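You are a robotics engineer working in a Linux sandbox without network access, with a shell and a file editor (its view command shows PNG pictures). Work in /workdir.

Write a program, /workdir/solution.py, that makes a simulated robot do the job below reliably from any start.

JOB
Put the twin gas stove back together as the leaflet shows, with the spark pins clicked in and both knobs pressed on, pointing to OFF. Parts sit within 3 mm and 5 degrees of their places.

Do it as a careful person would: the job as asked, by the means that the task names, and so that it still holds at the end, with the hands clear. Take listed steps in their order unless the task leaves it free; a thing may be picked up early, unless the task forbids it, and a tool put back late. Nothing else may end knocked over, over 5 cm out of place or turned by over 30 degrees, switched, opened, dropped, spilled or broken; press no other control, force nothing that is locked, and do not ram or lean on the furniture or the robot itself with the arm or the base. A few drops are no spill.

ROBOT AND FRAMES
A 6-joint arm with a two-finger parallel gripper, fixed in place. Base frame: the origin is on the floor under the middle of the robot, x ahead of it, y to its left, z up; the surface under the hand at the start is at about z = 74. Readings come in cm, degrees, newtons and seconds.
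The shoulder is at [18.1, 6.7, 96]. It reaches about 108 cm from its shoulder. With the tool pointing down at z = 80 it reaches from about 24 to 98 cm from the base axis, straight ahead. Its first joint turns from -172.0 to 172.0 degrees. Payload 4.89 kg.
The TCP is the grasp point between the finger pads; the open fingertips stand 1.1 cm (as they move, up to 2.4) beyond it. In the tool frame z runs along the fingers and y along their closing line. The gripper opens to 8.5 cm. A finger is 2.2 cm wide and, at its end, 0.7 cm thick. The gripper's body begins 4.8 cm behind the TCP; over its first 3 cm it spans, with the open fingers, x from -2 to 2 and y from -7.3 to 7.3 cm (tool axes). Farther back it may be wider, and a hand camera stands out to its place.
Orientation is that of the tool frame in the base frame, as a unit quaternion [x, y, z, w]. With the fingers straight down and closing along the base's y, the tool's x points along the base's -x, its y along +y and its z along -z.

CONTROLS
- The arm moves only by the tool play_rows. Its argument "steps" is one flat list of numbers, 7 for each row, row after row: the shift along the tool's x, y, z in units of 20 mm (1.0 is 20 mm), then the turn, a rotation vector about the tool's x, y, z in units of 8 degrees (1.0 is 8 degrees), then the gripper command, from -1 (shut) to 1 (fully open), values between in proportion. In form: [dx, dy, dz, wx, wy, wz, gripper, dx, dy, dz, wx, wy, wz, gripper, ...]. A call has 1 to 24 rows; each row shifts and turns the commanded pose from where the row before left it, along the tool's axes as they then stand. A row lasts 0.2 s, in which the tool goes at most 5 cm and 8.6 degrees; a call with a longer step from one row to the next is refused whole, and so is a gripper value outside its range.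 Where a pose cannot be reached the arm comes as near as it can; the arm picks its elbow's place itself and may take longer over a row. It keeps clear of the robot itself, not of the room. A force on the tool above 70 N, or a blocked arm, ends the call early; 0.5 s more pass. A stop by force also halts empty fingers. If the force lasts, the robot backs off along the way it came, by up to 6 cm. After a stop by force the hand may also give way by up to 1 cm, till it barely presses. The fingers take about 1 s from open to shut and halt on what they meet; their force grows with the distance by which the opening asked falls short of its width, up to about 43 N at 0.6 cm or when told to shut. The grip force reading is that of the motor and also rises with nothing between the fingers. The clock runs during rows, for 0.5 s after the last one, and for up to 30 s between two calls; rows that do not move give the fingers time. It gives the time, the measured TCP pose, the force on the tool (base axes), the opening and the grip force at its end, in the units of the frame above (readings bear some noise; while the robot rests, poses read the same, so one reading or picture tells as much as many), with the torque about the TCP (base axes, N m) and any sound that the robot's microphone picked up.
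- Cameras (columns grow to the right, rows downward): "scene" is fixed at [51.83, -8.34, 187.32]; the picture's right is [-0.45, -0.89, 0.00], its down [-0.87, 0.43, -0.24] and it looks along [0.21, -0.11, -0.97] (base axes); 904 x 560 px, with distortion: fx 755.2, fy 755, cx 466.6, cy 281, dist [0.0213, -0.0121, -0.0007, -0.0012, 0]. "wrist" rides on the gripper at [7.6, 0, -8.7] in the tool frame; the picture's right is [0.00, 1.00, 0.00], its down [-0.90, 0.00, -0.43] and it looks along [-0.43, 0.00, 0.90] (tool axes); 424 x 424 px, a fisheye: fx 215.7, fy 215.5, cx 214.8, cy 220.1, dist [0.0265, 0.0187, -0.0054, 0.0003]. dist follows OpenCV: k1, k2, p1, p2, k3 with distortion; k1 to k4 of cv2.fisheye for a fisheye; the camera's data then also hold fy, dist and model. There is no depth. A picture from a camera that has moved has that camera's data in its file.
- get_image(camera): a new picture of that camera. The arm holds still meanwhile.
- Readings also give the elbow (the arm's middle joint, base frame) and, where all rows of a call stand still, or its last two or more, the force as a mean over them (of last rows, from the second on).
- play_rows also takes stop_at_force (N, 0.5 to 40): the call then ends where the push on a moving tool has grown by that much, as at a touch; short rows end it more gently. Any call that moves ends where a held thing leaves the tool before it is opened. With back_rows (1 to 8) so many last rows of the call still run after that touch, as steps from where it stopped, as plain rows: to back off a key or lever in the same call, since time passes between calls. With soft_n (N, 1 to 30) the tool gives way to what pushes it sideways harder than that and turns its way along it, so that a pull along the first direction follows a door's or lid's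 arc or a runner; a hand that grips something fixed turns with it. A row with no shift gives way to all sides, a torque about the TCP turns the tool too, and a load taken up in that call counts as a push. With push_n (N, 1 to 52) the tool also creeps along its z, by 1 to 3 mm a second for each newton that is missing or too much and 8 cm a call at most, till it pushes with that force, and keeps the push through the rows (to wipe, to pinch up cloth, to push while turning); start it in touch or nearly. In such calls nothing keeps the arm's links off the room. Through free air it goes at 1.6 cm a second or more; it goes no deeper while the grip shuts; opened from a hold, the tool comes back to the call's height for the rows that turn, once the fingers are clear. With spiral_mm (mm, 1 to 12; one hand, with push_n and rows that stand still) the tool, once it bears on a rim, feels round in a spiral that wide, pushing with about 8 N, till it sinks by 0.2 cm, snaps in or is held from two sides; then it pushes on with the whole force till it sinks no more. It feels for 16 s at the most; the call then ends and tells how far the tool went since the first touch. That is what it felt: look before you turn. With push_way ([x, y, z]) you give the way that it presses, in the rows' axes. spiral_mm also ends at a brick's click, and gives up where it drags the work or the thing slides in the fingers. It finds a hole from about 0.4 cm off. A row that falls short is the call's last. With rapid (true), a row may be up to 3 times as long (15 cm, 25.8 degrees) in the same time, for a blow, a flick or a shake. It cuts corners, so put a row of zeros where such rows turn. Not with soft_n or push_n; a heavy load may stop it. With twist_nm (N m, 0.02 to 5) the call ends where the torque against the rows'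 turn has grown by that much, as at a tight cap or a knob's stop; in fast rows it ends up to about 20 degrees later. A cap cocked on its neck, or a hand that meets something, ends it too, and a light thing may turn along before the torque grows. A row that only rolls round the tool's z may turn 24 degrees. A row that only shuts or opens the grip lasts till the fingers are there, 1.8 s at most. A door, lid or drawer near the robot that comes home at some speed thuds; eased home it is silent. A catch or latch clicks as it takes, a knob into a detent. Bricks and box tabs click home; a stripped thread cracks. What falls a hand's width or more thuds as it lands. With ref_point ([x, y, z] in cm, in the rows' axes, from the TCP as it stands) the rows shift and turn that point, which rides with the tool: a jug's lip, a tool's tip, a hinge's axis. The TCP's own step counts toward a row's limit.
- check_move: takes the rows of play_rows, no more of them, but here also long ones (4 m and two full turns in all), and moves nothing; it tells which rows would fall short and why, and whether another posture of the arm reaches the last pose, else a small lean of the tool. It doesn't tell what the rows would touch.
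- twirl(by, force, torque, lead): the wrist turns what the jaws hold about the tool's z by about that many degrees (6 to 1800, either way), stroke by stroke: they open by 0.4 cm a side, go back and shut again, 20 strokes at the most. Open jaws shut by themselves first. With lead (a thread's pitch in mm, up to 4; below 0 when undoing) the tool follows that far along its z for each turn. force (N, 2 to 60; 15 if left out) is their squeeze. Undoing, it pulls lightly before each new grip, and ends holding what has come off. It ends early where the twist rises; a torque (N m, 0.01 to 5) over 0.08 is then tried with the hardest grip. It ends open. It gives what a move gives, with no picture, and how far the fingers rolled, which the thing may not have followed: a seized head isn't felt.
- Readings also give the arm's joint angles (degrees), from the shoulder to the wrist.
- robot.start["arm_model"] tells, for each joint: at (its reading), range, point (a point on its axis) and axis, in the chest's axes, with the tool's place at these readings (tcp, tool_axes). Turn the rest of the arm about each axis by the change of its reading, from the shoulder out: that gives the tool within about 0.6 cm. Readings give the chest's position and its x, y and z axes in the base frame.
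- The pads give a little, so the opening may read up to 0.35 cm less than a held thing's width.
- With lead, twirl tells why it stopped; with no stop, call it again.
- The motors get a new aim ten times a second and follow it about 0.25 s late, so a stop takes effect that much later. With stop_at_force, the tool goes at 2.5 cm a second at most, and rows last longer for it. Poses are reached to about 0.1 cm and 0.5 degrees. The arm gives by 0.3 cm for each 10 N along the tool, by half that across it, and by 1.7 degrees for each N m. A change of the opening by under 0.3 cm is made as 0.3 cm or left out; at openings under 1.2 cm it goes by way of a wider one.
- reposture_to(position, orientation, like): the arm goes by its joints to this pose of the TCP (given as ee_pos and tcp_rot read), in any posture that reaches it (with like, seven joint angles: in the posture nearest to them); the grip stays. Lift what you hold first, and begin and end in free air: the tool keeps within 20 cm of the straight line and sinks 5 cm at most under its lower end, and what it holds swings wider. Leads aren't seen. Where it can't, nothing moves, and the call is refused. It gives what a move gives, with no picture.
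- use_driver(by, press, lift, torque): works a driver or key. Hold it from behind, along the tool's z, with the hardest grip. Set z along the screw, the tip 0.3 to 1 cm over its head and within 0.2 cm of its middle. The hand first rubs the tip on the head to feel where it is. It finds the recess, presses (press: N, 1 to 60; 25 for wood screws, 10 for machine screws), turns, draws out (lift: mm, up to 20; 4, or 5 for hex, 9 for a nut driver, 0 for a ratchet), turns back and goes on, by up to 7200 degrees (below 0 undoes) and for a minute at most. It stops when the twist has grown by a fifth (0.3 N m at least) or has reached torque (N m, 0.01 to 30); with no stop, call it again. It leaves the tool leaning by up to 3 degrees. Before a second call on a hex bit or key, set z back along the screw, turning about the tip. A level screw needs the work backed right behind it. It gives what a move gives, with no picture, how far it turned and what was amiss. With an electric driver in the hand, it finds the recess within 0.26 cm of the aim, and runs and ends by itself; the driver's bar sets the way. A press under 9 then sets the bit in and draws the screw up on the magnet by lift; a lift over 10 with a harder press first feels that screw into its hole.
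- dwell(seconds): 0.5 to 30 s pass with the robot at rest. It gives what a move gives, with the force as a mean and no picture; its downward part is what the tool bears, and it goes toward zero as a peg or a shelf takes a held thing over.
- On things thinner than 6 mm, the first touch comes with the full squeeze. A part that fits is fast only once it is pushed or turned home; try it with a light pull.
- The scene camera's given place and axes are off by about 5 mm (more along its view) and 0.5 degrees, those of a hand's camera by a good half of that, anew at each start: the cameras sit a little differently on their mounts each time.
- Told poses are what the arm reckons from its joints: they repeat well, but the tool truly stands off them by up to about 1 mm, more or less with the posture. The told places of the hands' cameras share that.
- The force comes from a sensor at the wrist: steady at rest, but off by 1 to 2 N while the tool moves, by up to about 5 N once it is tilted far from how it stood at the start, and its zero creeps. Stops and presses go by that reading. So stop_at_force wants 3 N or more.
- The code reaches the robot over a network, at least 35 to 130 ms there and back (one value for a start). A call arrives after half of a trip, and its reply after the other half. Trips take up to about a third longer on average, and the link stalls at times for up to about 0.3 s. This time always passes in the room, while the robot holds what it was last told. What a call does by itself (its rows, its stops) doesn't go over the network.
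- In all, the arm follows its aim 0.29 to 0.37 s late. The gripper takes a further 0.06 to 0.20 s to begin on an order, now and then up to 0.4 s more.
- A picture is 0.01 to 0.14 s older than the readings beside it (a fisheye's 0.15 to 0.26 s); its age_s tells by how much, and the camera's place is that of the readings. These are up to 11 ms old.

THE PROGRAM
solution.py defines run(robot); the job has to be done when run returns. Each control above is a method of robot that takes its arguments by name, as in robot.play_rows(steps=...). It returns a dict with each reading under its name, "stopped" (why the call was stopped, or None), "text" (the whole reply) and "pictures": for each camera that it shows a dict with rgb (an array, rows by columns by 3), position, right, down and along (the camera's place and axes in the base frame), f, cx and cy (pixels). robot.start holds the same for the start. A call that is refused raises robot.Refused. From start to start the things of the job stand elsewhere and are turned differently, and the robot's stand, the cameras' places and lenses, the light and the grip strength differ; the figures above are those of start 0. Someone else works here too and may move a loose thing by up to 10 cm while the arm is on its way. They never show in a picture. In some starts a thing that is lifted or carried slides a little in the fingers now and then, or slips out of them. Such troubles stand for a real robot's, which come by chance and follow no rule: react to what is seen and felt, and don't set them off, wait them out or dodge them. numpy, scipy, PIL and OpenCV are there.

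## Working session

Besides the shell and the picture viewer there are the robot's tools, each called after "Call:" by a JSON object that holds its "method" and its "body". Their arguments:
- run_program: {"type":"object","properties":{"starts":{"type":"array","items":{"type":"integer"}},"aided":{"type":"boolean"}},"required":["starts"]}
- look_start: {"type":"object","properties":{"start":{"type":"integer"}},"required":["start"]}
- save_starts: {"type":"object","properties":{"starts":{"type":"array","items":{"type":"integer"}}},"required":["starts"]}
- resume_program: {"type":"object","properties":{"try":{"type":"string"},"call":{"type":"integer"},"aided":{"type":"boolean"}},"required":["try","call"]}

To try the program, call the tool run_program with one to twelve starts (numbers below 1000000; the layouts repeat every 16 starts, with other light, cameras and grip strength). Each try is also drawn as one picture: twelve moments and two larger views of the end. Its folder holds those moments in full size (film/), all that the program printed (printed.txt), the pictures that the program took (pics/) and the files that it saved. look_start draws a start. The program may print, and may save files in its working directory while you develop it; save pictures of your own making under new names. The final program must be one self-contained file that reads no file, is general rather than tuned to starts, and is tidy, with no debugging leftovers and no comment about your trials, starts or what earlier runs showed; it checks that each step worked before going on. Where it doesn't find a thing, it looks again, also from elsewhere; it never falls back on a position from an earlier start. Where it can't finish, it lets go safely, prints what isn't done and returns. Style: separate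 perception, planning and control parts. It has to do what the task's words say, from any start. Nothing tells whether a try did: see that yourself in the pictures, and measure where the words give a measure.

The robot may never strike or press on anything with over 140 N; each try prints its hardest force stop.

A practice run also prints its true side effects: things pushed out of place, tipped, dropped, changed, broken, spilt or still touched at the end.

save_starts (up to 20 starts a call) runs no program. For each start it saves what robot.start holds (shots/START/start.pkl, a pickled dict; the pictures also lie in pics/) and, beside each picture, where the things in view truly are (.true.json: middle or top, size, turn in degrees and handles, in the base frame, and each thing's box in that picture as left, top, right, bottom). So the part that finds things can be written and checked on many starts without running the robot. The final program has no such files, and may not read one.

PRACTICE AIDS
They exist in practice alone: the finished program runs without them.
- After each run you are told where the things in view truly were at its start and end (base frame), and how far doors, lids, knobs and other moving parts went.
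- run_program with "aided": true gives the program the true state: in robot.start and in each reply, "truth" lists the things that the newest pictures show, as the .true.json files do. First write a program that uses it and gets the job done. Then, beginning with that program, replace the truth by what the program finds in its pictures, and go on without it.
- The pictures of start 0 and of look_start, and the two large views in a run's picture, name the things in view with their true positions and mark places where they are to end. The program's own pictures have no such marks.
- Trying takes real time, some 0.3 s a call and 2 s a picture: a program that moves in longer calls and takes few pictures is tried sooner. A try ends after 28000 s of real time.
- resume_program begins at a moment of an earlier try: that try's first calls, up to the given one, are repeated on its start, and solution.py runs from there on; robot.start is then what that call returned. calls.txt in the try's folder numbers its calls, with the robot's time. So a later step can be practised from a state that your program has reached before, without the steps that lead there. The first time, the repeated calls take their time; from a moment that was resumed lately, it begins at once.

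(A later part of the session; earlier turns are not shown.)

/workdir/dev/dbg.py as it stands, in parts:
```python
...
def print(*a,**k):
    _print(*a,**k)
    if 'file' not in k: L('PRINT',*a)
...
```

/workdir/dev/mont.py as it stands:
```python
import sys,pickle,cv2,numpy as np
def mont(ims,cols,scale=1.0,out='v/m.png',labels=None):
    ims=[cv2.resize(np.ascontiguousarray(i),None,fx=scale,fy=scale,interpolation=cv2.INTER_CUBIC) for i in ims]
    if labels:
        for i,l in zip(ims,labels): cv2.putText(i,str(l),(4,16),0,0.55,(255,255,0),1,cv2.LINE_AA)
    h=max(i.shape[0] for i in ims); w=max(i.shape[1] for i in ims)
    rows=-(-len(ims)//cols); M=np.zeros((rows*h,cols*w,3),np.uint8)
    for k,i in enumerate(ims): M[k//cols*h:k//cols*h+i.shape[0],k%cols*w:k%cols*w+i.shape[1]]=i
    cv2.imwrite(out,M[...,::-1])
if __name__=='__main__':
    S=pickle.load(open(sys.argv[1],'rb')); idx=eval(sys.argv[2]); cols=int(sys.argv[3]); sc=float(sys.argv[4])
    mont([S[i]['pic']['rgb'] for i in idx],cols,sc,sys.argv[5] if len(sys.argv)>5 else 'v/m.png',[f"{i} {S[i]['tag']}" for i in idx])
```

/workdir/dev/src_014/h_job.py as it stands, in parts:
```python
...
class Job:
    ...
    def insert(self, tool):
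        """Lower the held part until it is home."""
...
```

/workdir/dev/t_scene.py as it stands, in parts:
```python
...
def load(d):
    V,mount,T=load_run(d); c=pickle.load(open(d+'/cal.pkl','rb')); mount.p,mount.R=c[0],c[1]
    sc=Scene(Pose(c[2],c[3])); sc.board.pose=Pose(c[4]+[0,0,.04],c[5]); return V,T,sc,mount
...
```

Call:
{"method": "run_program", "body": {"starts": [65,66,67,68,69,70,71,72], "aided": false}}

```text
start 65: the program ran to its end; ended at 721 s after 311 calls; force stops 0; side effects: none; picture: runs/029_start65/film.png
truly, at the start (base frame, cm): drip dish middle [86.6, 3.2, 75.7], turned -135.0 degrees; large burner cup middle [81.7, -8.9, 76.5], turned -135.0 degrees; large flame ring middle [75.3, -3.9, 75.9], turned -135.0 degrees; large burner top middle [68.3, -8.9, 75.9], turned 77.0 degrees; pan support middle [105.7, -12.7, 78.0], turned -138.0 degrees; drip dish middle [35.0, -48.4, 75.7], turned -135.0 degrees; small burner cup middle [48.1, -44.6, 76.5], turned -135.0 degrees; small flame ring middle [50.7, -26.4, 75.9], turned -45.0 degrees; small burner top middle [46.1, -34.1, 75.9], turned -69.0 degrees; pan support middle [48.9, -59.5, 78.2], turned -135.0 degrees; spark pin middle [61.3, -20.0, 77.0], turned -135.0 degrees; stove knob middle [61.7, -13.9, 76.2], turned 117.0 degrees; spark pin middle [58.2, -23.1, 77.0], turned -135.0 degrees; stove knob middle [56.9, -19.2, 76.2], turned -49.0 degrees; twin stove middle [71.4, -34.0, 78.7], turned -135.0 degrees; gas stove board middle [67.5, -29.4, 75.2], turned -135.0 degrees
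truly, at the end (base frame, cm): drip dish middle [80.6, -27.5, 81.5], turned -165.0 degrees; large burner cup middle [80.6, -27.6, 82.9], turned 141.0 degrees; large flame ring middle [80.7, -27.6, 84.6], turned -152.0 degrees; large burner top middle [80.7, -27.6, 85.7], turned 78.0 degrees; pan support middle [80.6, -27.7, 84.0], turned -135.0 degrees; drip dish middle [65.7, -42.5, 81.5], turned -144.0 degrees; small burner cup middle [65.7, -42.4, 82.9], turned -51.0 degrees; small flame ring middle [65.7, -42.3, 84.6], turned -51.0 degrees; small burner top middle [65.7, -42.2, 85.7], turned -55.0 degrees; pan support middle [65.7, -42.4, 84.0], turned -135.0 degrees; stove knob middle [63.4, -30.6, 82.3], turned -135.0 degrees; spark pin middle [68.4, -45.1, 83.3], turned -141.0 degrees; stove knob middle [68.7, -25.2, 82.3], turned -135.0 degrees; twin stove middle [71.4, -34.0, 78.7], turned -135.0 degrees; gas stove board middle [67.5, -29.4, 75.2], turned -135.0 degrees; gas stove leaflet middle [82.9, -60.2, 87.3], turned -137.0 degrees
The stove is back together.

start 66: the program ran to its end; ended at 702 s after 309 calls; force stops 0; side effects: none; picture: runs/029_start66/film.png
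truly, at the start (base frame, cm): drip dish middle [94.6, 13.1, 75.7], turned 168.0 degrees; large burner cup middle [88.7, -1.8, 76.5], turned -135.0 degrees; large flame ring middle [82.4, 3.2, 75.9], turned -135.0 degrees; large burner top middle [73.9, -0.2, 75.9], turned 59.0 degrees; pan support middle [110.9, 0.9, 78.2], turned -45.0 degrees; drip dish middle [39.9, -39.3, 75.7], turned -159.0 degrees; small burner cup middle [55.1, -37.5, 76.5], turned -135.0 degrees; small flame ring middle [47.4, -26.0, 75.9], turned 26.0 degrees; small burner top middle [55.3, -18.1, 75.9], turned -12.0 degrees; pan support middle [52.2, -55.4, 78.2], turned 30.0 degrees; spark pin middle [68.4, -13.0, 77.0], turned -135.0 degrees; stove knob middle [58.3, -25.3, 76.2], turned 99.0 degrees; spark pin middle [65.3, -16.1, 77.0], turned -135.0 degrees; stove knob middle [66.3, -8.2, 76.2], turned -26.0 degrees; gas stove board middle [74.6, -22.3, 75.2], turned -135.0 degrees; twin stove middle [78.5, -26.9, 78.7], turned -135.0 degrees
truly, at the end (base frame, cm): drip dish middle [87.7, -20.6, 81.5], turned 104.0 degrees; large burner cup middle [87.7, -20.5, 82.9], turned 145.0 degrees; large flame ring middle [87.8, -20.5, 84.6], turned -149.0 degrees; large burner top middle [87.8, -20.5, 85.7], turned 45.0 degrees; pan support middle [87.6, -20.6, 84.0], turned -45.0 degrees; drip dish middle [72.8, -35.4, 81.5], turned -88.0 degrees; small burner cup middle [72.9, -35.4, 82.9], turned -44.0 degrees; small flame ring middle [72.9, -35.4, 84.6], turned 34.0 degrees; small burner top middle [72.8, -35.4, 85.7], turned -18.0 degrees; pan support middle [72.8, -35.4, 84.0], turned 135.0 degrees; stove knob middle [70.4, -23.5, 82.3], turned -135.0 degrees; spark pin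 middle [75.5, -38.0, 83.3], turned -146.0 degrees; stove knob middle [75.8, -18.1, 82.3], turned -135.0 degrees; twin stove middle [78.5, -26.9, 78.7], turned -135.0 degrees; gas stove board middle [74.6, -22.3, 75.2], turned -135.0 degrees; gas stove leaflet middle [77.6, -60.1, 87.3], turned -134.0 degrees
The stove is back together.

start 67: the program ran to its end; ended at 714 s after 309 calls; force stops 0; side effects: none; picture: runs/029_start67/film.png
truly, at the start (base frame, cm): drip dish middle [87.9, 24.1, 75.6], turned -141.0 degrees; large burner cup middle [81.7, 5.3, 76.5], turned -135.0 degrees; large flame ring middle [71.2, 11.5, 75.9], turned -175.0 degrees; large burner top middle [61.6, 4.0, 75.6], turned 158.0 degrees; pan support middle [100.1, 0.5, 78.2], turned -1.0 degrees; drip dish middle [30.3, -34.1, 75.7], turned -19.0 degrees; small burner cup middle [48.1, -30.4, 76.5], turned -135.0 degrees; small flame ring middle [51.7, -8.1, 75.9], turned -32.0 degrees; small burner top middle [45.3, -15.0, 75.9], turned -27.0 degrees; pan support middle [48.9, -45.4, 78.2], turned -135.0 degrees; spark pin middle [61.3, -5.9, 77.0], turned -135.0 degrees; stove knob middle [70.1, 2.2, 76.2], turned -45.0 degrees; spark pin middle [58.2, -9.0, 77.0], turned -135.0 degrees; stove knob middle [44.8, -24.8, 76.2], turned 44.0 degrees
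truly, at the end (base frame, cm): drip dish middle [80.7, -13.5, 81.5], turned -151.0 degrees; large burner cup middle [80.7, -13.5, 82.9], turned 162.0 degrees; large flame ring middle [80.6, -13.4, 84.6], turned 162.0 degrees; large burner top middle [80.6, -13.4, 85.7], turned 174.0 degrees; pan support middle [80.6, -13.5, 84.0], turned 45.0 degrees; drip dish middle [65.8, -28.4, 81.5], turned -12.0 degrees; small burner cup middle [65.8, -28.3, 82.9], turned -63.0 degrees; small flame ring middle [65.8, -28.3, 84.6], turned -40.0 degrees; small burner top middle [65.7, -28.3, 85.7], turned -29.0 degrees; pan support middle [65.7, -28.3, 84.0], turned -45.0 degrees; stove knob middle [68.7, -11.1, 82.3], turned -135.0 degrees; spark pin middle [68.4, -30.9, 83.3], turned -145.0 degrees; stove knob middle [63.4, -16.4, 82.3], turned -135.0 degrees; twin stove middle [71.4, -19.8, 78.7], turned -135.0 degrees; gas stove board middle [67.5, -15.2, 75.2], turned -135.0 degrees; gas stove leaflet middle [80.1, -47.3, 87.3], turned -127.0 degrees
The stove is back together.

start 68: the program ran to its end; ended at 729 s after 316 calls; force stops 0; side effects: none; picture: runs/029_start68/film.png
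truly, at the start (base frame, cm): drip dish middle [87.0, 14.9, 75.6], turned -57.0 degrees; large burner cup middle [78.1, -5.3, 76.5], turned -135.0 degrees; large flame ring middle [72.8, 1.3, 75.9], turned 142.0 degrees; large burner top middle [48.0, -17.9, 75.9], turned 40.0 degrees; pan support middle [102.0, -2.2, 78.1], turned -70.0 degrees; drip dish middle [29.4, -46.0, 75.7], turned -70.0 degrees; small burner cup middle [44.5, -41.0, 76.5], turned -135.0 degrees; small flame ring middle [36.6, -30.9, 75.9], turned -164.0 degrees; small burner top middle [45.6, -31.9, 75.9], turned -179.0 degrees; pan support middle [45.4, -56.0, 78.2], turned -135.0 degrees; spark pin middle [57.8, -16.5, 77.0], turned -135.0 degrees; stove knob middle [61.9, -4.3, 76.2], turned -114.0 degrees; spark pin middle [54.7, -19.6, 77.0], turned -135.0 degrees; stove knob middle [69.9, -7.5, 76.2], turned -81.0 degrees; twin stove middle [67.9, -30.4, 78.7], turned -135.0 degrees; gas stove board middle [64.0, -25.8, 75.2], turned -135.0 degrees
truly, at the end (base frame, cm): drip dish middle [77.0, -24.1, 81.5], turned -51.0 degrees; large burner cup middle [77.1, -24.0, 82.9], turned 148.0 degrees; large flame ring middle [77.1, -24.1, 84.6], turned 122.0 degrees; large burner top middle [77.2, -24.0, 85.7], turned 57.0 degrees; pan support middle [77.1, -24.1, 84.0], turned -45.0 degrees; drip dish middle [62.2, -39.0, 81.5], turned -39.0 degrees; small burner cup middle [62.2, -38.9, 82.9], turned -44.0 degrees; small flame ring middle [62.2, -39.0, 84.6], turned -149.0 degrees; small burner top middle [62.3, -38.9, 85.7], turned -172.0 degrees; pan support middle [62.2, -38.8, 84.0], turned -135.0 degrees; spark pin middle [79.7, -26.7, 83.3], turned -165.0 degrees; stove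 knob middle [59.8, -27.0, 82.3], turned -135.0 degrees; spark pin middle [64.8, -41.5, 83.3], turned -155.0 degrees; stove knob middle [65.2, -21.7, 82.3], turned -135.0 degrees; twin stove middle [67.9, -30.4, 78.7], turned -135.0 degrees; gas stove board middle [64.0, -25.8, 75.2], turned -135.0 degrees
drip dish on the right: the drip dish is not between the fingers
The stove is back together.

start 69: the program ran to its end; ended at 786 s after 335 calls; force stops 0; side effects: none; picture: runs/029_start69/film.png
truly, at the start (base frame, cm): drip dish middle [96.5, 22.0, 75.7], turned 69.0 degrees; large burner cup middle [88.7, 5.3, 76.5], turned -135.0 degrees; large flame ring middle [82.4, 10.2, 75.9], turned -135.0 degrees; large burner top middle [78.1, 3.2, 75.9], turned -135.0 degrees; pan support middle [113.3, 4.5, 77.9], turned 178.0 degrees; drip dish middle [41.4, -37.6, 75.7], turned -43.0 degrees; small burner cup middle [55.1, -30.4, 76.5], turned -135.0 degrees; small flame ring middle [46.9, -20.1, 75.9], turned -9.0 degrees; small burner top middle [60.9, -3.8, 75.5], turned 31.0 degrees; pan support middle [56.0, -45.4, 78.2], turned -135.0 degrees; spark pin middle [68.4, -5.9, 77.0], turned -135.0 degrees; stove knob middle [72.6, 8.0, 75.9], turned 74.0 degrees; spark pin middle [65.3, -9.0, 77.0], turned -135.0 degrees; stove knob middle [68.3, 3.7, 75.9], turned -82.0 degrees; gas stove board middle [74.6, -15.2, 75.2], turned -135.0 degrees; twin stove middle [78.5, -19.8, 78.7], turned -135.0 degrees
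truly, at the end (base frame, cm): drip dish middle [87.7, -13.4, 81.5], turned 9.0 degrees; large burner cup middle [87.7, -13.5, 82.9], turned 162.0 degrees; large flame ring middle [87.7, -13.5, 84.6], turned -159.0 degrees; large burner top middle [87.7, -13.4, 85.7], turned -123.0 degrees; pan support middle [87.8, -13.4, 84.0], turned 45.0 degrees; drip dish middle [72.8, -28.3, 81.5], turned -34.0 degrees; small burner cup middle [72.8, -28.4, 82.9], turned -47.0 degrees; small flame ring middle [72.9, -28.4, 84.6], turned -6.0 degrees; small burner top middle [72.9, -28.3, 85.7], turned 42.0 degrees; pan support middle [72.8, -28.3, 84.0], turned -45.0 degrees; stove knob middle [70.4, -16.4, 82.3], turned -135.0 degrees; spark pin middle [75.5, -30.9, 83.3], turned -155.0 degrees; stove knob middle [75.8, -11.1, 82.3], turned -135.0 degrees; twin stove middle [78.5, -19.8, 78.7], turned -135.0 degrees; gas stove board middle [74.6, -15.2, 75.2], turned -135.0 degrees; gas stove leaflet middle [78.9, -53.1, 87.3], turned -135.0 degrees
drip dish on the left: the arm was stopped on its way (stopped in row 6: the held thing left the tool; the commanded pose is now the measured one)
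small burner cup on the right: the arm was stopped on its way (stopped in row 6: the held thing left the tool; the commanded pose is now the measured one)
The stove is back together.

start 70: the program ran to its end; ended at 700 s after 317 calls; force stops 0; side effects: none; picture: runs/029_start70/film.png
truly, at the start (base frame, cm): drip dish middle [91.3, 28.0, 75.6], turned 124.0 degrees; large burner cup middle [85.2, 8.8, 76.5], turned -135.0 degrees; large flame ring middle [78.6, 18.4, 75.9], turned 139.0 degrees; large burner top middle [73.0, 10.9, 75.9], turned 70.0 degrees; pan support middle [110.1, 7.4, 77.9], turned 83.0 degrees; drip dish middle [38.5, -30.8, 75.7], turned -135.0 degrees; small burner cup middle [51.6, -26.9, 76.5], turned -135.0 degrees; small flame ring middle [51.1, -19.3, 75.9], turned 136.0 degrees; small burner top middle [49.2, -10.9, 75.9], turned 78.0 degrees; pan support middle [50.3, -43.0, 78.2], turned 51.0 degrees; spark pin middle [64.8, -2.3, 77.0], turned -135.0 degrees; stove knob middle [63.8, 2.7, 76.2], turned -29.0 degrees; spark pin middle [61.7, -5.5, 77.0], turned -135.0 degrees; stove knob middle [58.9, -0.8, 76.2], turned 144.0 degrees
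truly, at the end (base frame, cm): drip dish middle [84.2, -9.9, 81.5], turned 58.0 degrees; large burner cup middle [84.1, -9.9, 82.9], turned 172.0 degrees; large flame ring middle [84.2, -9.9, 84.6], turned 121.0 degrees; large burner top middle [84.1, -10.0, 85.7], turned 56.0 degrees; pan support middle [84.1, -9.9, 84.0], turned 45.0 degrees; drip dish middle [69.3, -24.8, 81.5], turned -108.0 degrees; small burner cup middle [69.3, -24.8, 82.9], turned -39.0 degrees; small flame ring middle [69.3, -24.8, 84.6], turned 138.0 degrees; small burner top middle [69.3, -24.8, 85.7], turned 76.0 degrees; pan support middle [69.2, -24.7, 84.0], turned 135.0 degrees; stove knob middle [72.3, -7.5, 82.3], turned -135.0 degrees; spark pin middle [71.9, -27.4, 83.3], turned -156.0 degrees; stove knob middle [66.9, -12.9, 82.3], turned -135.0 degrees; twin stove middle [75.0, -16.3, 78.7], turned -135.0 degrees; gas stove board middle [71.1, -11.7, 75.2], turned -135.0 degrees; gas stove leaflet middle [88.3, -46.2, 87.3], turned -140.0 degrees
drip dish on the left: the arm was stopped on its way (stopped in row 7: the held thing left the tool; the commanded pose is now the measured one)
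The stove is back together.

start 71: the program ran to its end; ended at 673 s after 299 calls; force stops 0; side effects: none; picture: runs/029_start71/film.png
truly, at the start (base frame, cm): drip dish middle [89.1, 24.8, 75.6], turned -143.0 degrees; large burner cup middle [85.8, 2.9, 76.5], turned 158.0 degrees; large flame ring middle [76.4, 11.7, 75.9], turned -14.0 degrees; large burner top middle [69.9, 4.5, 75.9], turned 147.0 degrees; pan support middle [102.7, 7.3, 78.2], turned 31.0 degrees; drip dish middle [35.0, -34.3, 75.7], turned -135.0 degrees; small burner cup middle [48.1, -30.4, 76.5], turned -135.0 degrees; small flame ring middle [65.4, -2.6, 75.9], turned -96.0 degrees; small burner top middle [49.1, -18.7, 75.9], turned -135.0 degrees; pan support middle [48.9, -45.4, 78.2], turned -135.0 degrees; stove knob middle [46.4, -10.9, 75.8], turned -94.0 degrees; spark pin middle [58.2, -9.0, 77.0], turned -135.0 degrees; stove knob middle [52.7, -14.6, 76.2], turned 40.0 degrees; gas stove board middle [67.5, -15.2, 75.2], turned -135.0 degrees; twin stove middle [71.4, -19.8, 78.7], turned -135.0 degrees
truly, at the end (base frame, cm): drip dish middle [80.6, -13.5, 81.5], turned -144.0 degrees; large burner cup middle [80.6, -13.5, 82.9], turned 105.0 degrees; large flame ring middle [80.7, -13.5, 84.6], turned -40.0 degrees; large burner top middle [80.7, -13.5, 85.7], turned 142.0 degrees; pan support middle [80.6, -13.4, 84.0], turned 45.0 degrees; drip dish middle [65.7, -28.4, 81.5], turned -95.0 degrees; small burner cup middle [65.8, -28.3, 82.9], turned -47.0 degrees; small flame ring middle [65.8, -28.4, 84.6], turned -123.0 degrees; small burner top middle [65.8, -28.4, 85.7], turned -163.0 degrees; pan support middle [65.7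, -28.3, 84.0], turned -45.0 degrees; stove knob middle [63.4, -16.4, 82.3], turned -135.0 degrees; spark pin middle [68.4, -30.9, 83.3], turned -145.0 degrees; stove knob middle [68.7, -11.1, 82.3], turned -135.0 degrees; twin stove middle [71.4, -19.8, 78.7], turned -135.0 degrees; gas stove board middle [67.5, -15.2, 75.2], turned -135.0 degrees; gas stove leaflet middle [79.3, -47.8, 87.3], turned -127.0 degrees
The stove is back together.

start 72: the program ran to its end; ended at 645 s after 300 calls; force stops 0; side effects: none; picture: runs/029_start72/film.png
truly, at the start (base frame, cm): drip dish middle [84.1, 20.4, 75.7], turned 130.0 degrees; large burner cup middle [83.8, 5.0, 76.5], turned 45.0 degrees; large flame ring middle [75.3, 10.2, 75.9], turned -135.0 degrees; large burner top middle [68.7, 5.6, 75.9], turned 167.0 degrees; pan support middle [103.3, 4.4, 78.2], turned -57.0 degrees; drip dish middle [35.0, -34.3, 75.7], turned -135.0 degrees; small burner cup middle [48.1, -30.4, 76.5], turned -135.0 degrees; small flame ring middle [37.8, -22.0, 75.9], turned -112.0 degrees; small burner top middle [46.7, -18.5, 75.9], turned 12.0 degrees; pan support middle [44.7, -48.3, 78.2], turned -43.0 degrees; spark pin middle [61.3, -5.9, 77.0], turned -135.0 degrees; stove knob middle [65.9, -2.0, 76.2], turned -135.0 degrees; spark pin middle [58.2, -9.0, 77.0], turned -135.0 degrees; stove knob middle [50.6, -10.3, 76.2], turned 2.0 degrees; gas stove board middle [67.5, -15.2, 75.2], turned -135.0 degrees; twin stove middle [71.4, -19.8, 78.7], turned -135.0 degrees
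truly, at the end (base frame, cm): drip dish middle [80.6, -13.4, 81.5], turned 77.0 degrees; large burner cup middle [80.7, -13.5, 82.9], turned -12.0 degrees; large flame ring middle [80.7, -13.4, 84.6], turned -150.0 degrees; large burner top middle [80.7, -13.5, 85.7], turned 158.0 degrees; pan support middle [80.7, -13.5, 84.0], turned -45.0 degrees; drip dish middle [65.7, -28.3, 81.5], turned -99.0 degrees; small burner cup middle [65.8, -28.3, 82.9], turned -44.0 degrees; small flame ring middle [65.8, -28.4, 84.6], turned -95.0 degrees; small burner top middle [65.9, -28.4, 85.7], turned 12.0 degrees; pan support middle [65.8, -28.3, 84.0], turned 45.0 degrees; stove knob middle [68.7, -11.1, 82.3], turned -135.0 degrees; spark pin middle [68.4, -30.9, 83.3], turned -145.0 degrees; stove knob middle [63.4, -16.4, 82.3], turned -135.0 degrees; twin stove middle [71.4, -19.8, 78.7], turned -135.0 degrees; gas stove board middle [67.5, -15.2, 75.2], turned -135.0 degrees; gas stove leaflet middle [79.8, -52.4, 87.3], turned -120.0 degrees
The stove is back together.
```

```bash
cd /workdir && ls runs/029_start65 runs/029_start65/film | head -40; cat > dev/t_end.py <<'E'
import sys; sys.path.insert(0,'/workdir/dev')
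from lib import *
rows=[]
for d in sorted(glob.glob('runs/01[1-7]_*')+glob.glob('runs/02[156]_*')):
    try: S=pickle.load(open(d+'/shots.pkl','rb'))
    except Exception: continue
    if not S[-1].get('truth'): continue
    T={}
    for s in S[-8:]:
        for t in s['truth']: T[(t['name'],round(t['centre'][0]/2),round(t['centre'][1]/2))]=t
    st=[t for t in T.values() if t['name']=='twin stove']
    if not st: continue
    c=np.array(st[0]['centre'][:2]); k=np.round((c-[71.4,-19.8])/3.5355)
    for t in T.values():
        q=np.array(t['centre'][:2])-k*3.5355
        if t['centre'][2]>80.5 and t['name'] not in('gas stove leaflet',): rows.append((d[5:],t['name'],q[0]>73 if 'knob' not in t['name'] else q[0]>66,*q))
import collections
G=collections.defaultdict(list)
for d,n,l,x,y in rows: G[(n,l)].append((d,x,y))
for (n,l),v in sorted(G.items()):
    P=np.array([r[1:] for r in v]); m=np.median(P,0); ok=np.linalg.norm(P-m,axis=1)<.6; m=P[ok].mean(0); e=np.linalg.norm(P[ok]-m,axis=1)
    print(n,'L' if l else 'R',ok.sum(),m.round(3).tolist(),'sd',P[ok].std(0),'worst',np.sort(e)[-4:])
E
python dev/t_end.py
```

```text
runs/029_start65:
calls.txt
film
film.png
pics
printed.txt
solution.py

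runs/029_start65/film:
00_0s.png
01_28s.png
02_56s.png
03_112s.png
04_148s.png
05_191s.png
06_241s.png
07_303s.png
08_378s.png
09_472s.png
10_586s.png
11_721s.png
drip dish R 26 [65.754, -28.322] sd [0.05 0.05] worst [0.09 0.1  0.11 0.13]
drip dish L 29 [80.609, -13.444] sd [0.04 0.07] worst [0.12 0.12 0.13 0.22]
large burner cup L 27 [80.612, -13.465] sd [0.03 0.03] worst [0.07 0.07 0.09 0.09]
large burner top L 26 [80.62, -13.465] sd [0.04 0.05] worst [0.09 0.1  0.1  0.13]
large flame ring L 27 [80.638, -13.476] sd [0.05 0.04] worst [0.09 0.09 0.1  0.11]
pan support R 23 [65.735, -28.328] sd [0.05 0.05] worst [0.1 0.1 0.1 0.1]
pan support L 25 [80.588, -13.45] sd [0.07 0.05] worst [0.12 0.12 0.15 0.15]
small burner cup R 26 [65.781, -28.295] sd [0.04 0.04] worst [0.08 0.09 0.1  0.11]
small burner top R 26 [65.786, -28.306] sd [0.06 0.06] worst [0.13 0.14 0.2  0.21]
small flame ring R 26 [65.792, -28.307] sd [0.05 0.04] worst [0.1  0.11 0.12 0.13]
spark pin R 29 [68.392, -30.906] sd [0.03 0.03] worst [0.07 0.07 0.08 0.1 ]
spark pin L 29 [83.216, -16.065] sd [0.03 0.04] worst [0.07 0.07 0.09 0.11]
stove knob R 26 [63.371, -16.394] sd [0.03 0.02] worst [0.05 0.05 0.05 0.05]
stove knob L 26 [68.721, -11.048] sd [0.02 0.03] worst [0.05 0.06 0.06 0.06]
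```

View /workdir/runs/029_start65/film.png

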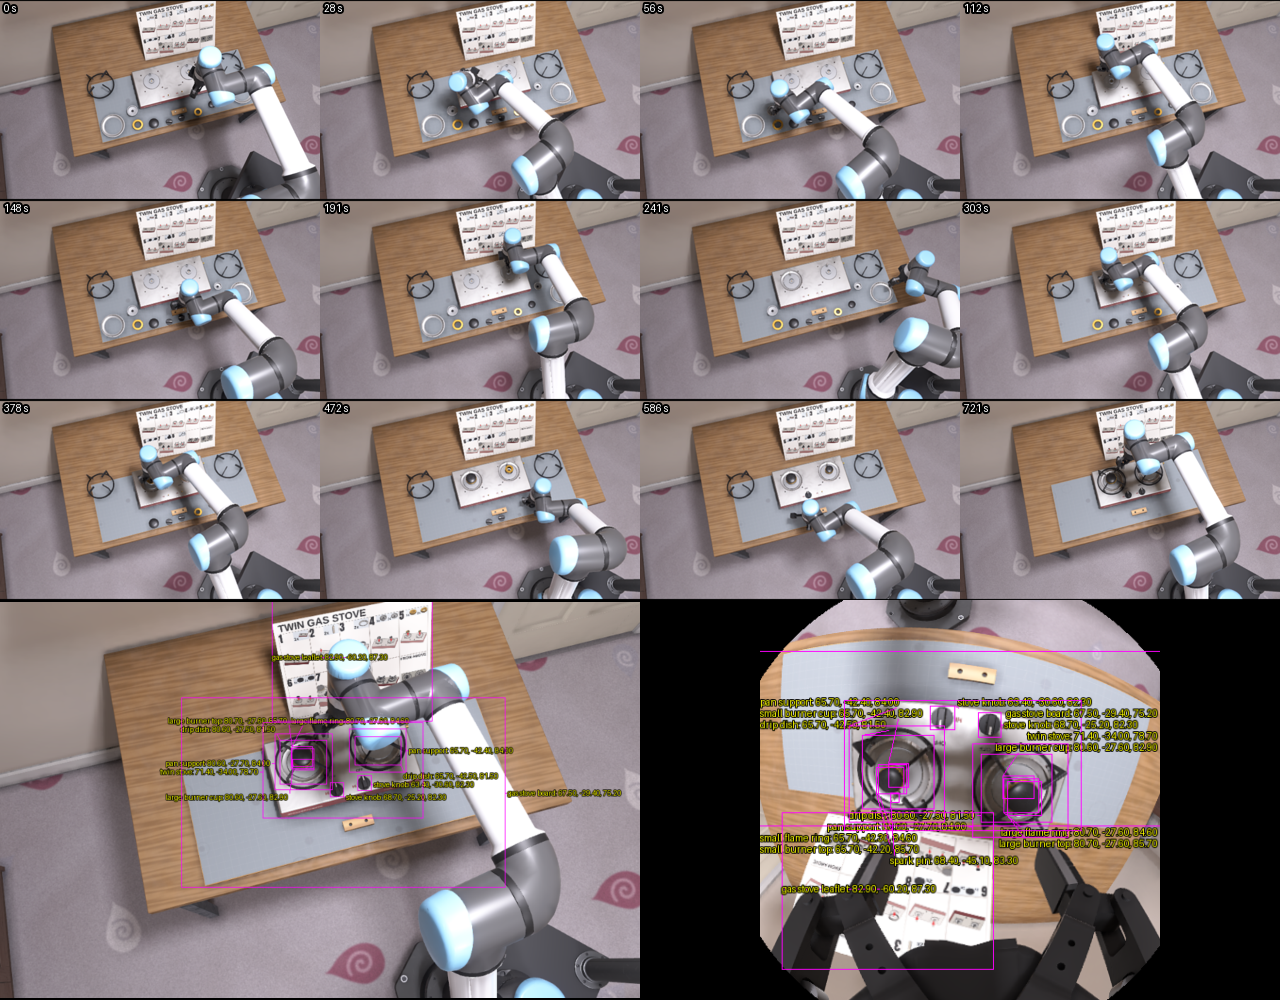

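```bash
cd /workdir && grep -n "spiral" runs/029_*/calls.txt | cut -c1-250; sed -n '205,240p' runs/029_start65/calls.txt | cut -c1-200; for d in runs/01[1-7]_* runs/02[156]_*; do [ -f $d/log.txt ] && grep -H "seated small burner top" $d/log.txt | head -1 | sed 's/  */ /g; s/runs.//; s/.log.txt//; s/seated small burner top//' | cut -c1-150; done
```

```text
205 472.4 s play_rows
206 474.6 s play_rows
207 477.8 s play_rows
208 478.0 s get_image
209 482.5 s play_rows
210 499.9 s play_rows
211 501.7 s play_rows
212 503.9 s play_rows
213 505.3 s play_rows
214 506.9 s play_rows
215 507.1 s get_image
216 511.3 s play_rows
217 511.4 s get_image
218 514.1 s play_rows
219 514.3 s get_image
220 518.6 s play_rows
221 518.7 s get_image
222 522.9 s play_rows
223 523.0 s get_image
224 527.3 s play_rows
225 527.4 s get_image
226 532.6 s play_rows
227 532.7 s get_image
228 534.6 s play_rows
229 536.0 s play_rows
230 540.4 s play_rows
231 540.5 s get_image
232 542.0 s play_rows
233 544.2 s play_rows
234 548.5 s play_rows
235 553.0 s play_rows
236 555.8 s play_rows
237 558.2 s play_rows
238 559.4 s play_rows
239 561.6 s play_rows
240 563.6 s play_rows
013_start5:[211 479s]  0.69 off [ 0.03 -0.29 0.08] tilt 6.5 yaw -0.0 | vs seat truth-est [-0.01 -0.02 0.04] tilt 0 yaw 37.0
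013_start8:[190 429s]  0.73 off [ 0.07 -0.2 0.08] tilt 6.0 yaw -0.1 | vs seat truth-est [-0.01 0.02 -0.01] tilt 0 yaw 22.0
014_start32:[205 434s]  0.84 off [ 0.01 -0.19 0.06] tilt 7.3 yaw -0.2 | vs seat truth-est [-0.12 -0.03 0.03] tilt 0 yaw 37.0
014_start33:[189 411s]  0.77 off [ 0.01 -0.29 0.07] tilt 7.8 yaw -0.2 | vs seat truth-est [ 0.02 -0.09 -0.02] tilt 0 yaw -59.0
014_start34:[188 394s]  0.81 off [ 0.04 -0.24 0.09] tilt 7.5 yaw -0.0 | vs seat truth-est [ 0.07 -0.01 -0.04] tilt 0 yaw -22.0
014_start35:[188 410s]  0.72 off [ 0.06 -0.26 0.12] tilt 5.0 yaw 0.1 | vs seat truth-est [ 0.13 -0.09 0.03] tilt 0 yaw -18.0
014_start36:[188 405s]  0.80 off [-0. -0.24 0.11] tilt 7.5 yaw -0.1 | vs seat truth-est [ 0.01 -0.02 -0.03] tilt 0 yaw -179.0
014_start38:[189 402s]  0.76 off [ 0.08 -0.2 0.12] tilt 7.3 yaw 0.1 | vs seat truth-est [ 0.01 -0.02 -0.03] tilt 0 yaw 77.0
016_start37:[256 574s]  2 0.67 off [-0.05 0.03 -0.09] tilt 5.8 yaw -0.2 | vs seat truth-est [-0.08 -0.01 -0.04] tilt 0 yaw 42.0
016_start41:[224 502s]  2 0.70 off [-0.12 -0.04 -0.01] tilt 0.0 yaw -0.0 | vs seat truth-est [-0.14 -0.01 -0.02] tilt 0 yaw 63.0
016_start42:[223 494s]  2 0.74 off [ 0.01 0. -0.03] tilt 2.7 yaw 0.0 | vs seat truth-est [0.07 0.12 0.05] tilt 0 yaw -25.0
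016_start43:[232 519s]  2 0.74 off [ 0.05 0.07 -0.13] tilt 6.8 yaw 0.1 | vs seat truth-est [ 0.04 0.05 -0.04] tilt 0 yaw -161.0
016_start44:[255 558s]  2 0.67 off [-0.04 -0.04 -0.07] tilt 1.5 yaw -0.1 | vs seat truth-est [-0.05 -0.13 0.01] tilt 0 yaw 40.0
017_start40:[237 520s]  2 0.80 off [ 0.05 -0.03 -0.04] tilt 1.6 yaw -0.2 | vs seat truth-est [ 0.12 0.06 -0.06] tilt 0 yaw 18.0
017_start46:[238 533s]  2 0.75 off [-0.02 0. -0.02] tilt 3.5 yaw 0.0 | vs seat truth-est [-0.03 -0.02 -0.02] tilt 0 yaw 152.0
017_start47:[238 533s]  2 0.81 off [-0.07 0.1 -0.09] tilt 1.8 yaw 0.0 | vs seat truth-est [-0.14 0.1 -0.05] tilt 0 yaw 111.0
017_start53:[248 564s]  2 0.82 off [ 0. 0.01 -0.1 ] tilt 1.2 yaw -0.0 | vs seat truth-est [-0.05 0.01 0. ] tilt 0 yaw -57.0
017_start55:[227 492s]  2 0.77 off [ 0.04 -0.03 -0.02] tilt 0.0 yaw -0.0 | vs seat truth-est [-0.05 -0.02 0.01] tilt 0 yaw -85.0
021_start57:[382 930s]  2 0.76 off [ 0.04 0. -0.05] tilt 3.1 yaw 0.1 | vs seat truth-est [ 0.09 0.03 -0.02] tilt 0 yaw 32.0
021_start59:[380 900s]  2 0.81 off [ 0.02 -0. -0.17] tilt 0.3 yaw -0.1 | vs seat truth-est [ 0.03 -0.02 -0.04] tilt 0 yaw -144.0
025_start58:[360 843s]  2 0.80 off [-0.04 -0.03 -0.07] tilt 2.0 yaw 0.2 | vs seat truth-est [-0.12 0.01 0.05] tilt 0 yaw -39.0
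025_start60:[638 1527s]  2 0.81 off [ 0.07 -0.05 -0.1 ] tilt 3.1 yaw 0.2 | vs seat truth-est [-0.05 -0.16 0.11] tilt 0 yaw 27.0
025_start61:[776 2059s]  2 0.28 off [0.03 0.06 0.78] tilt 4.9 yaw -0.1 | vs seat truth-est [-0.03 -0.01 -2.63] tilt 180 yaw -60.0
026_start62:[580 1402s]  2 0.74 off [0.03 0.18 0.05] tilt 5.0 yaw 0.4 | vs seat truth-est [0. 0.23 0.48] tilt 180 yaw -176.0
026_start63:[386 933s]  2 0.82 off [-0. 0. -0.08] tilt 2.6 yaw -0.1 | vs seat truth-est [-0.09 -0.13 -0.08] tilt 0 yaw 111.0
026_start64:[420 1004s]  2 0.76 off [-0.01 -0.03 -0.14] tilt 3.5 yaw -0.1 | vs seat truth-est [-0.04 0.02 -0.02] tilt 0 yaw 51.0
```

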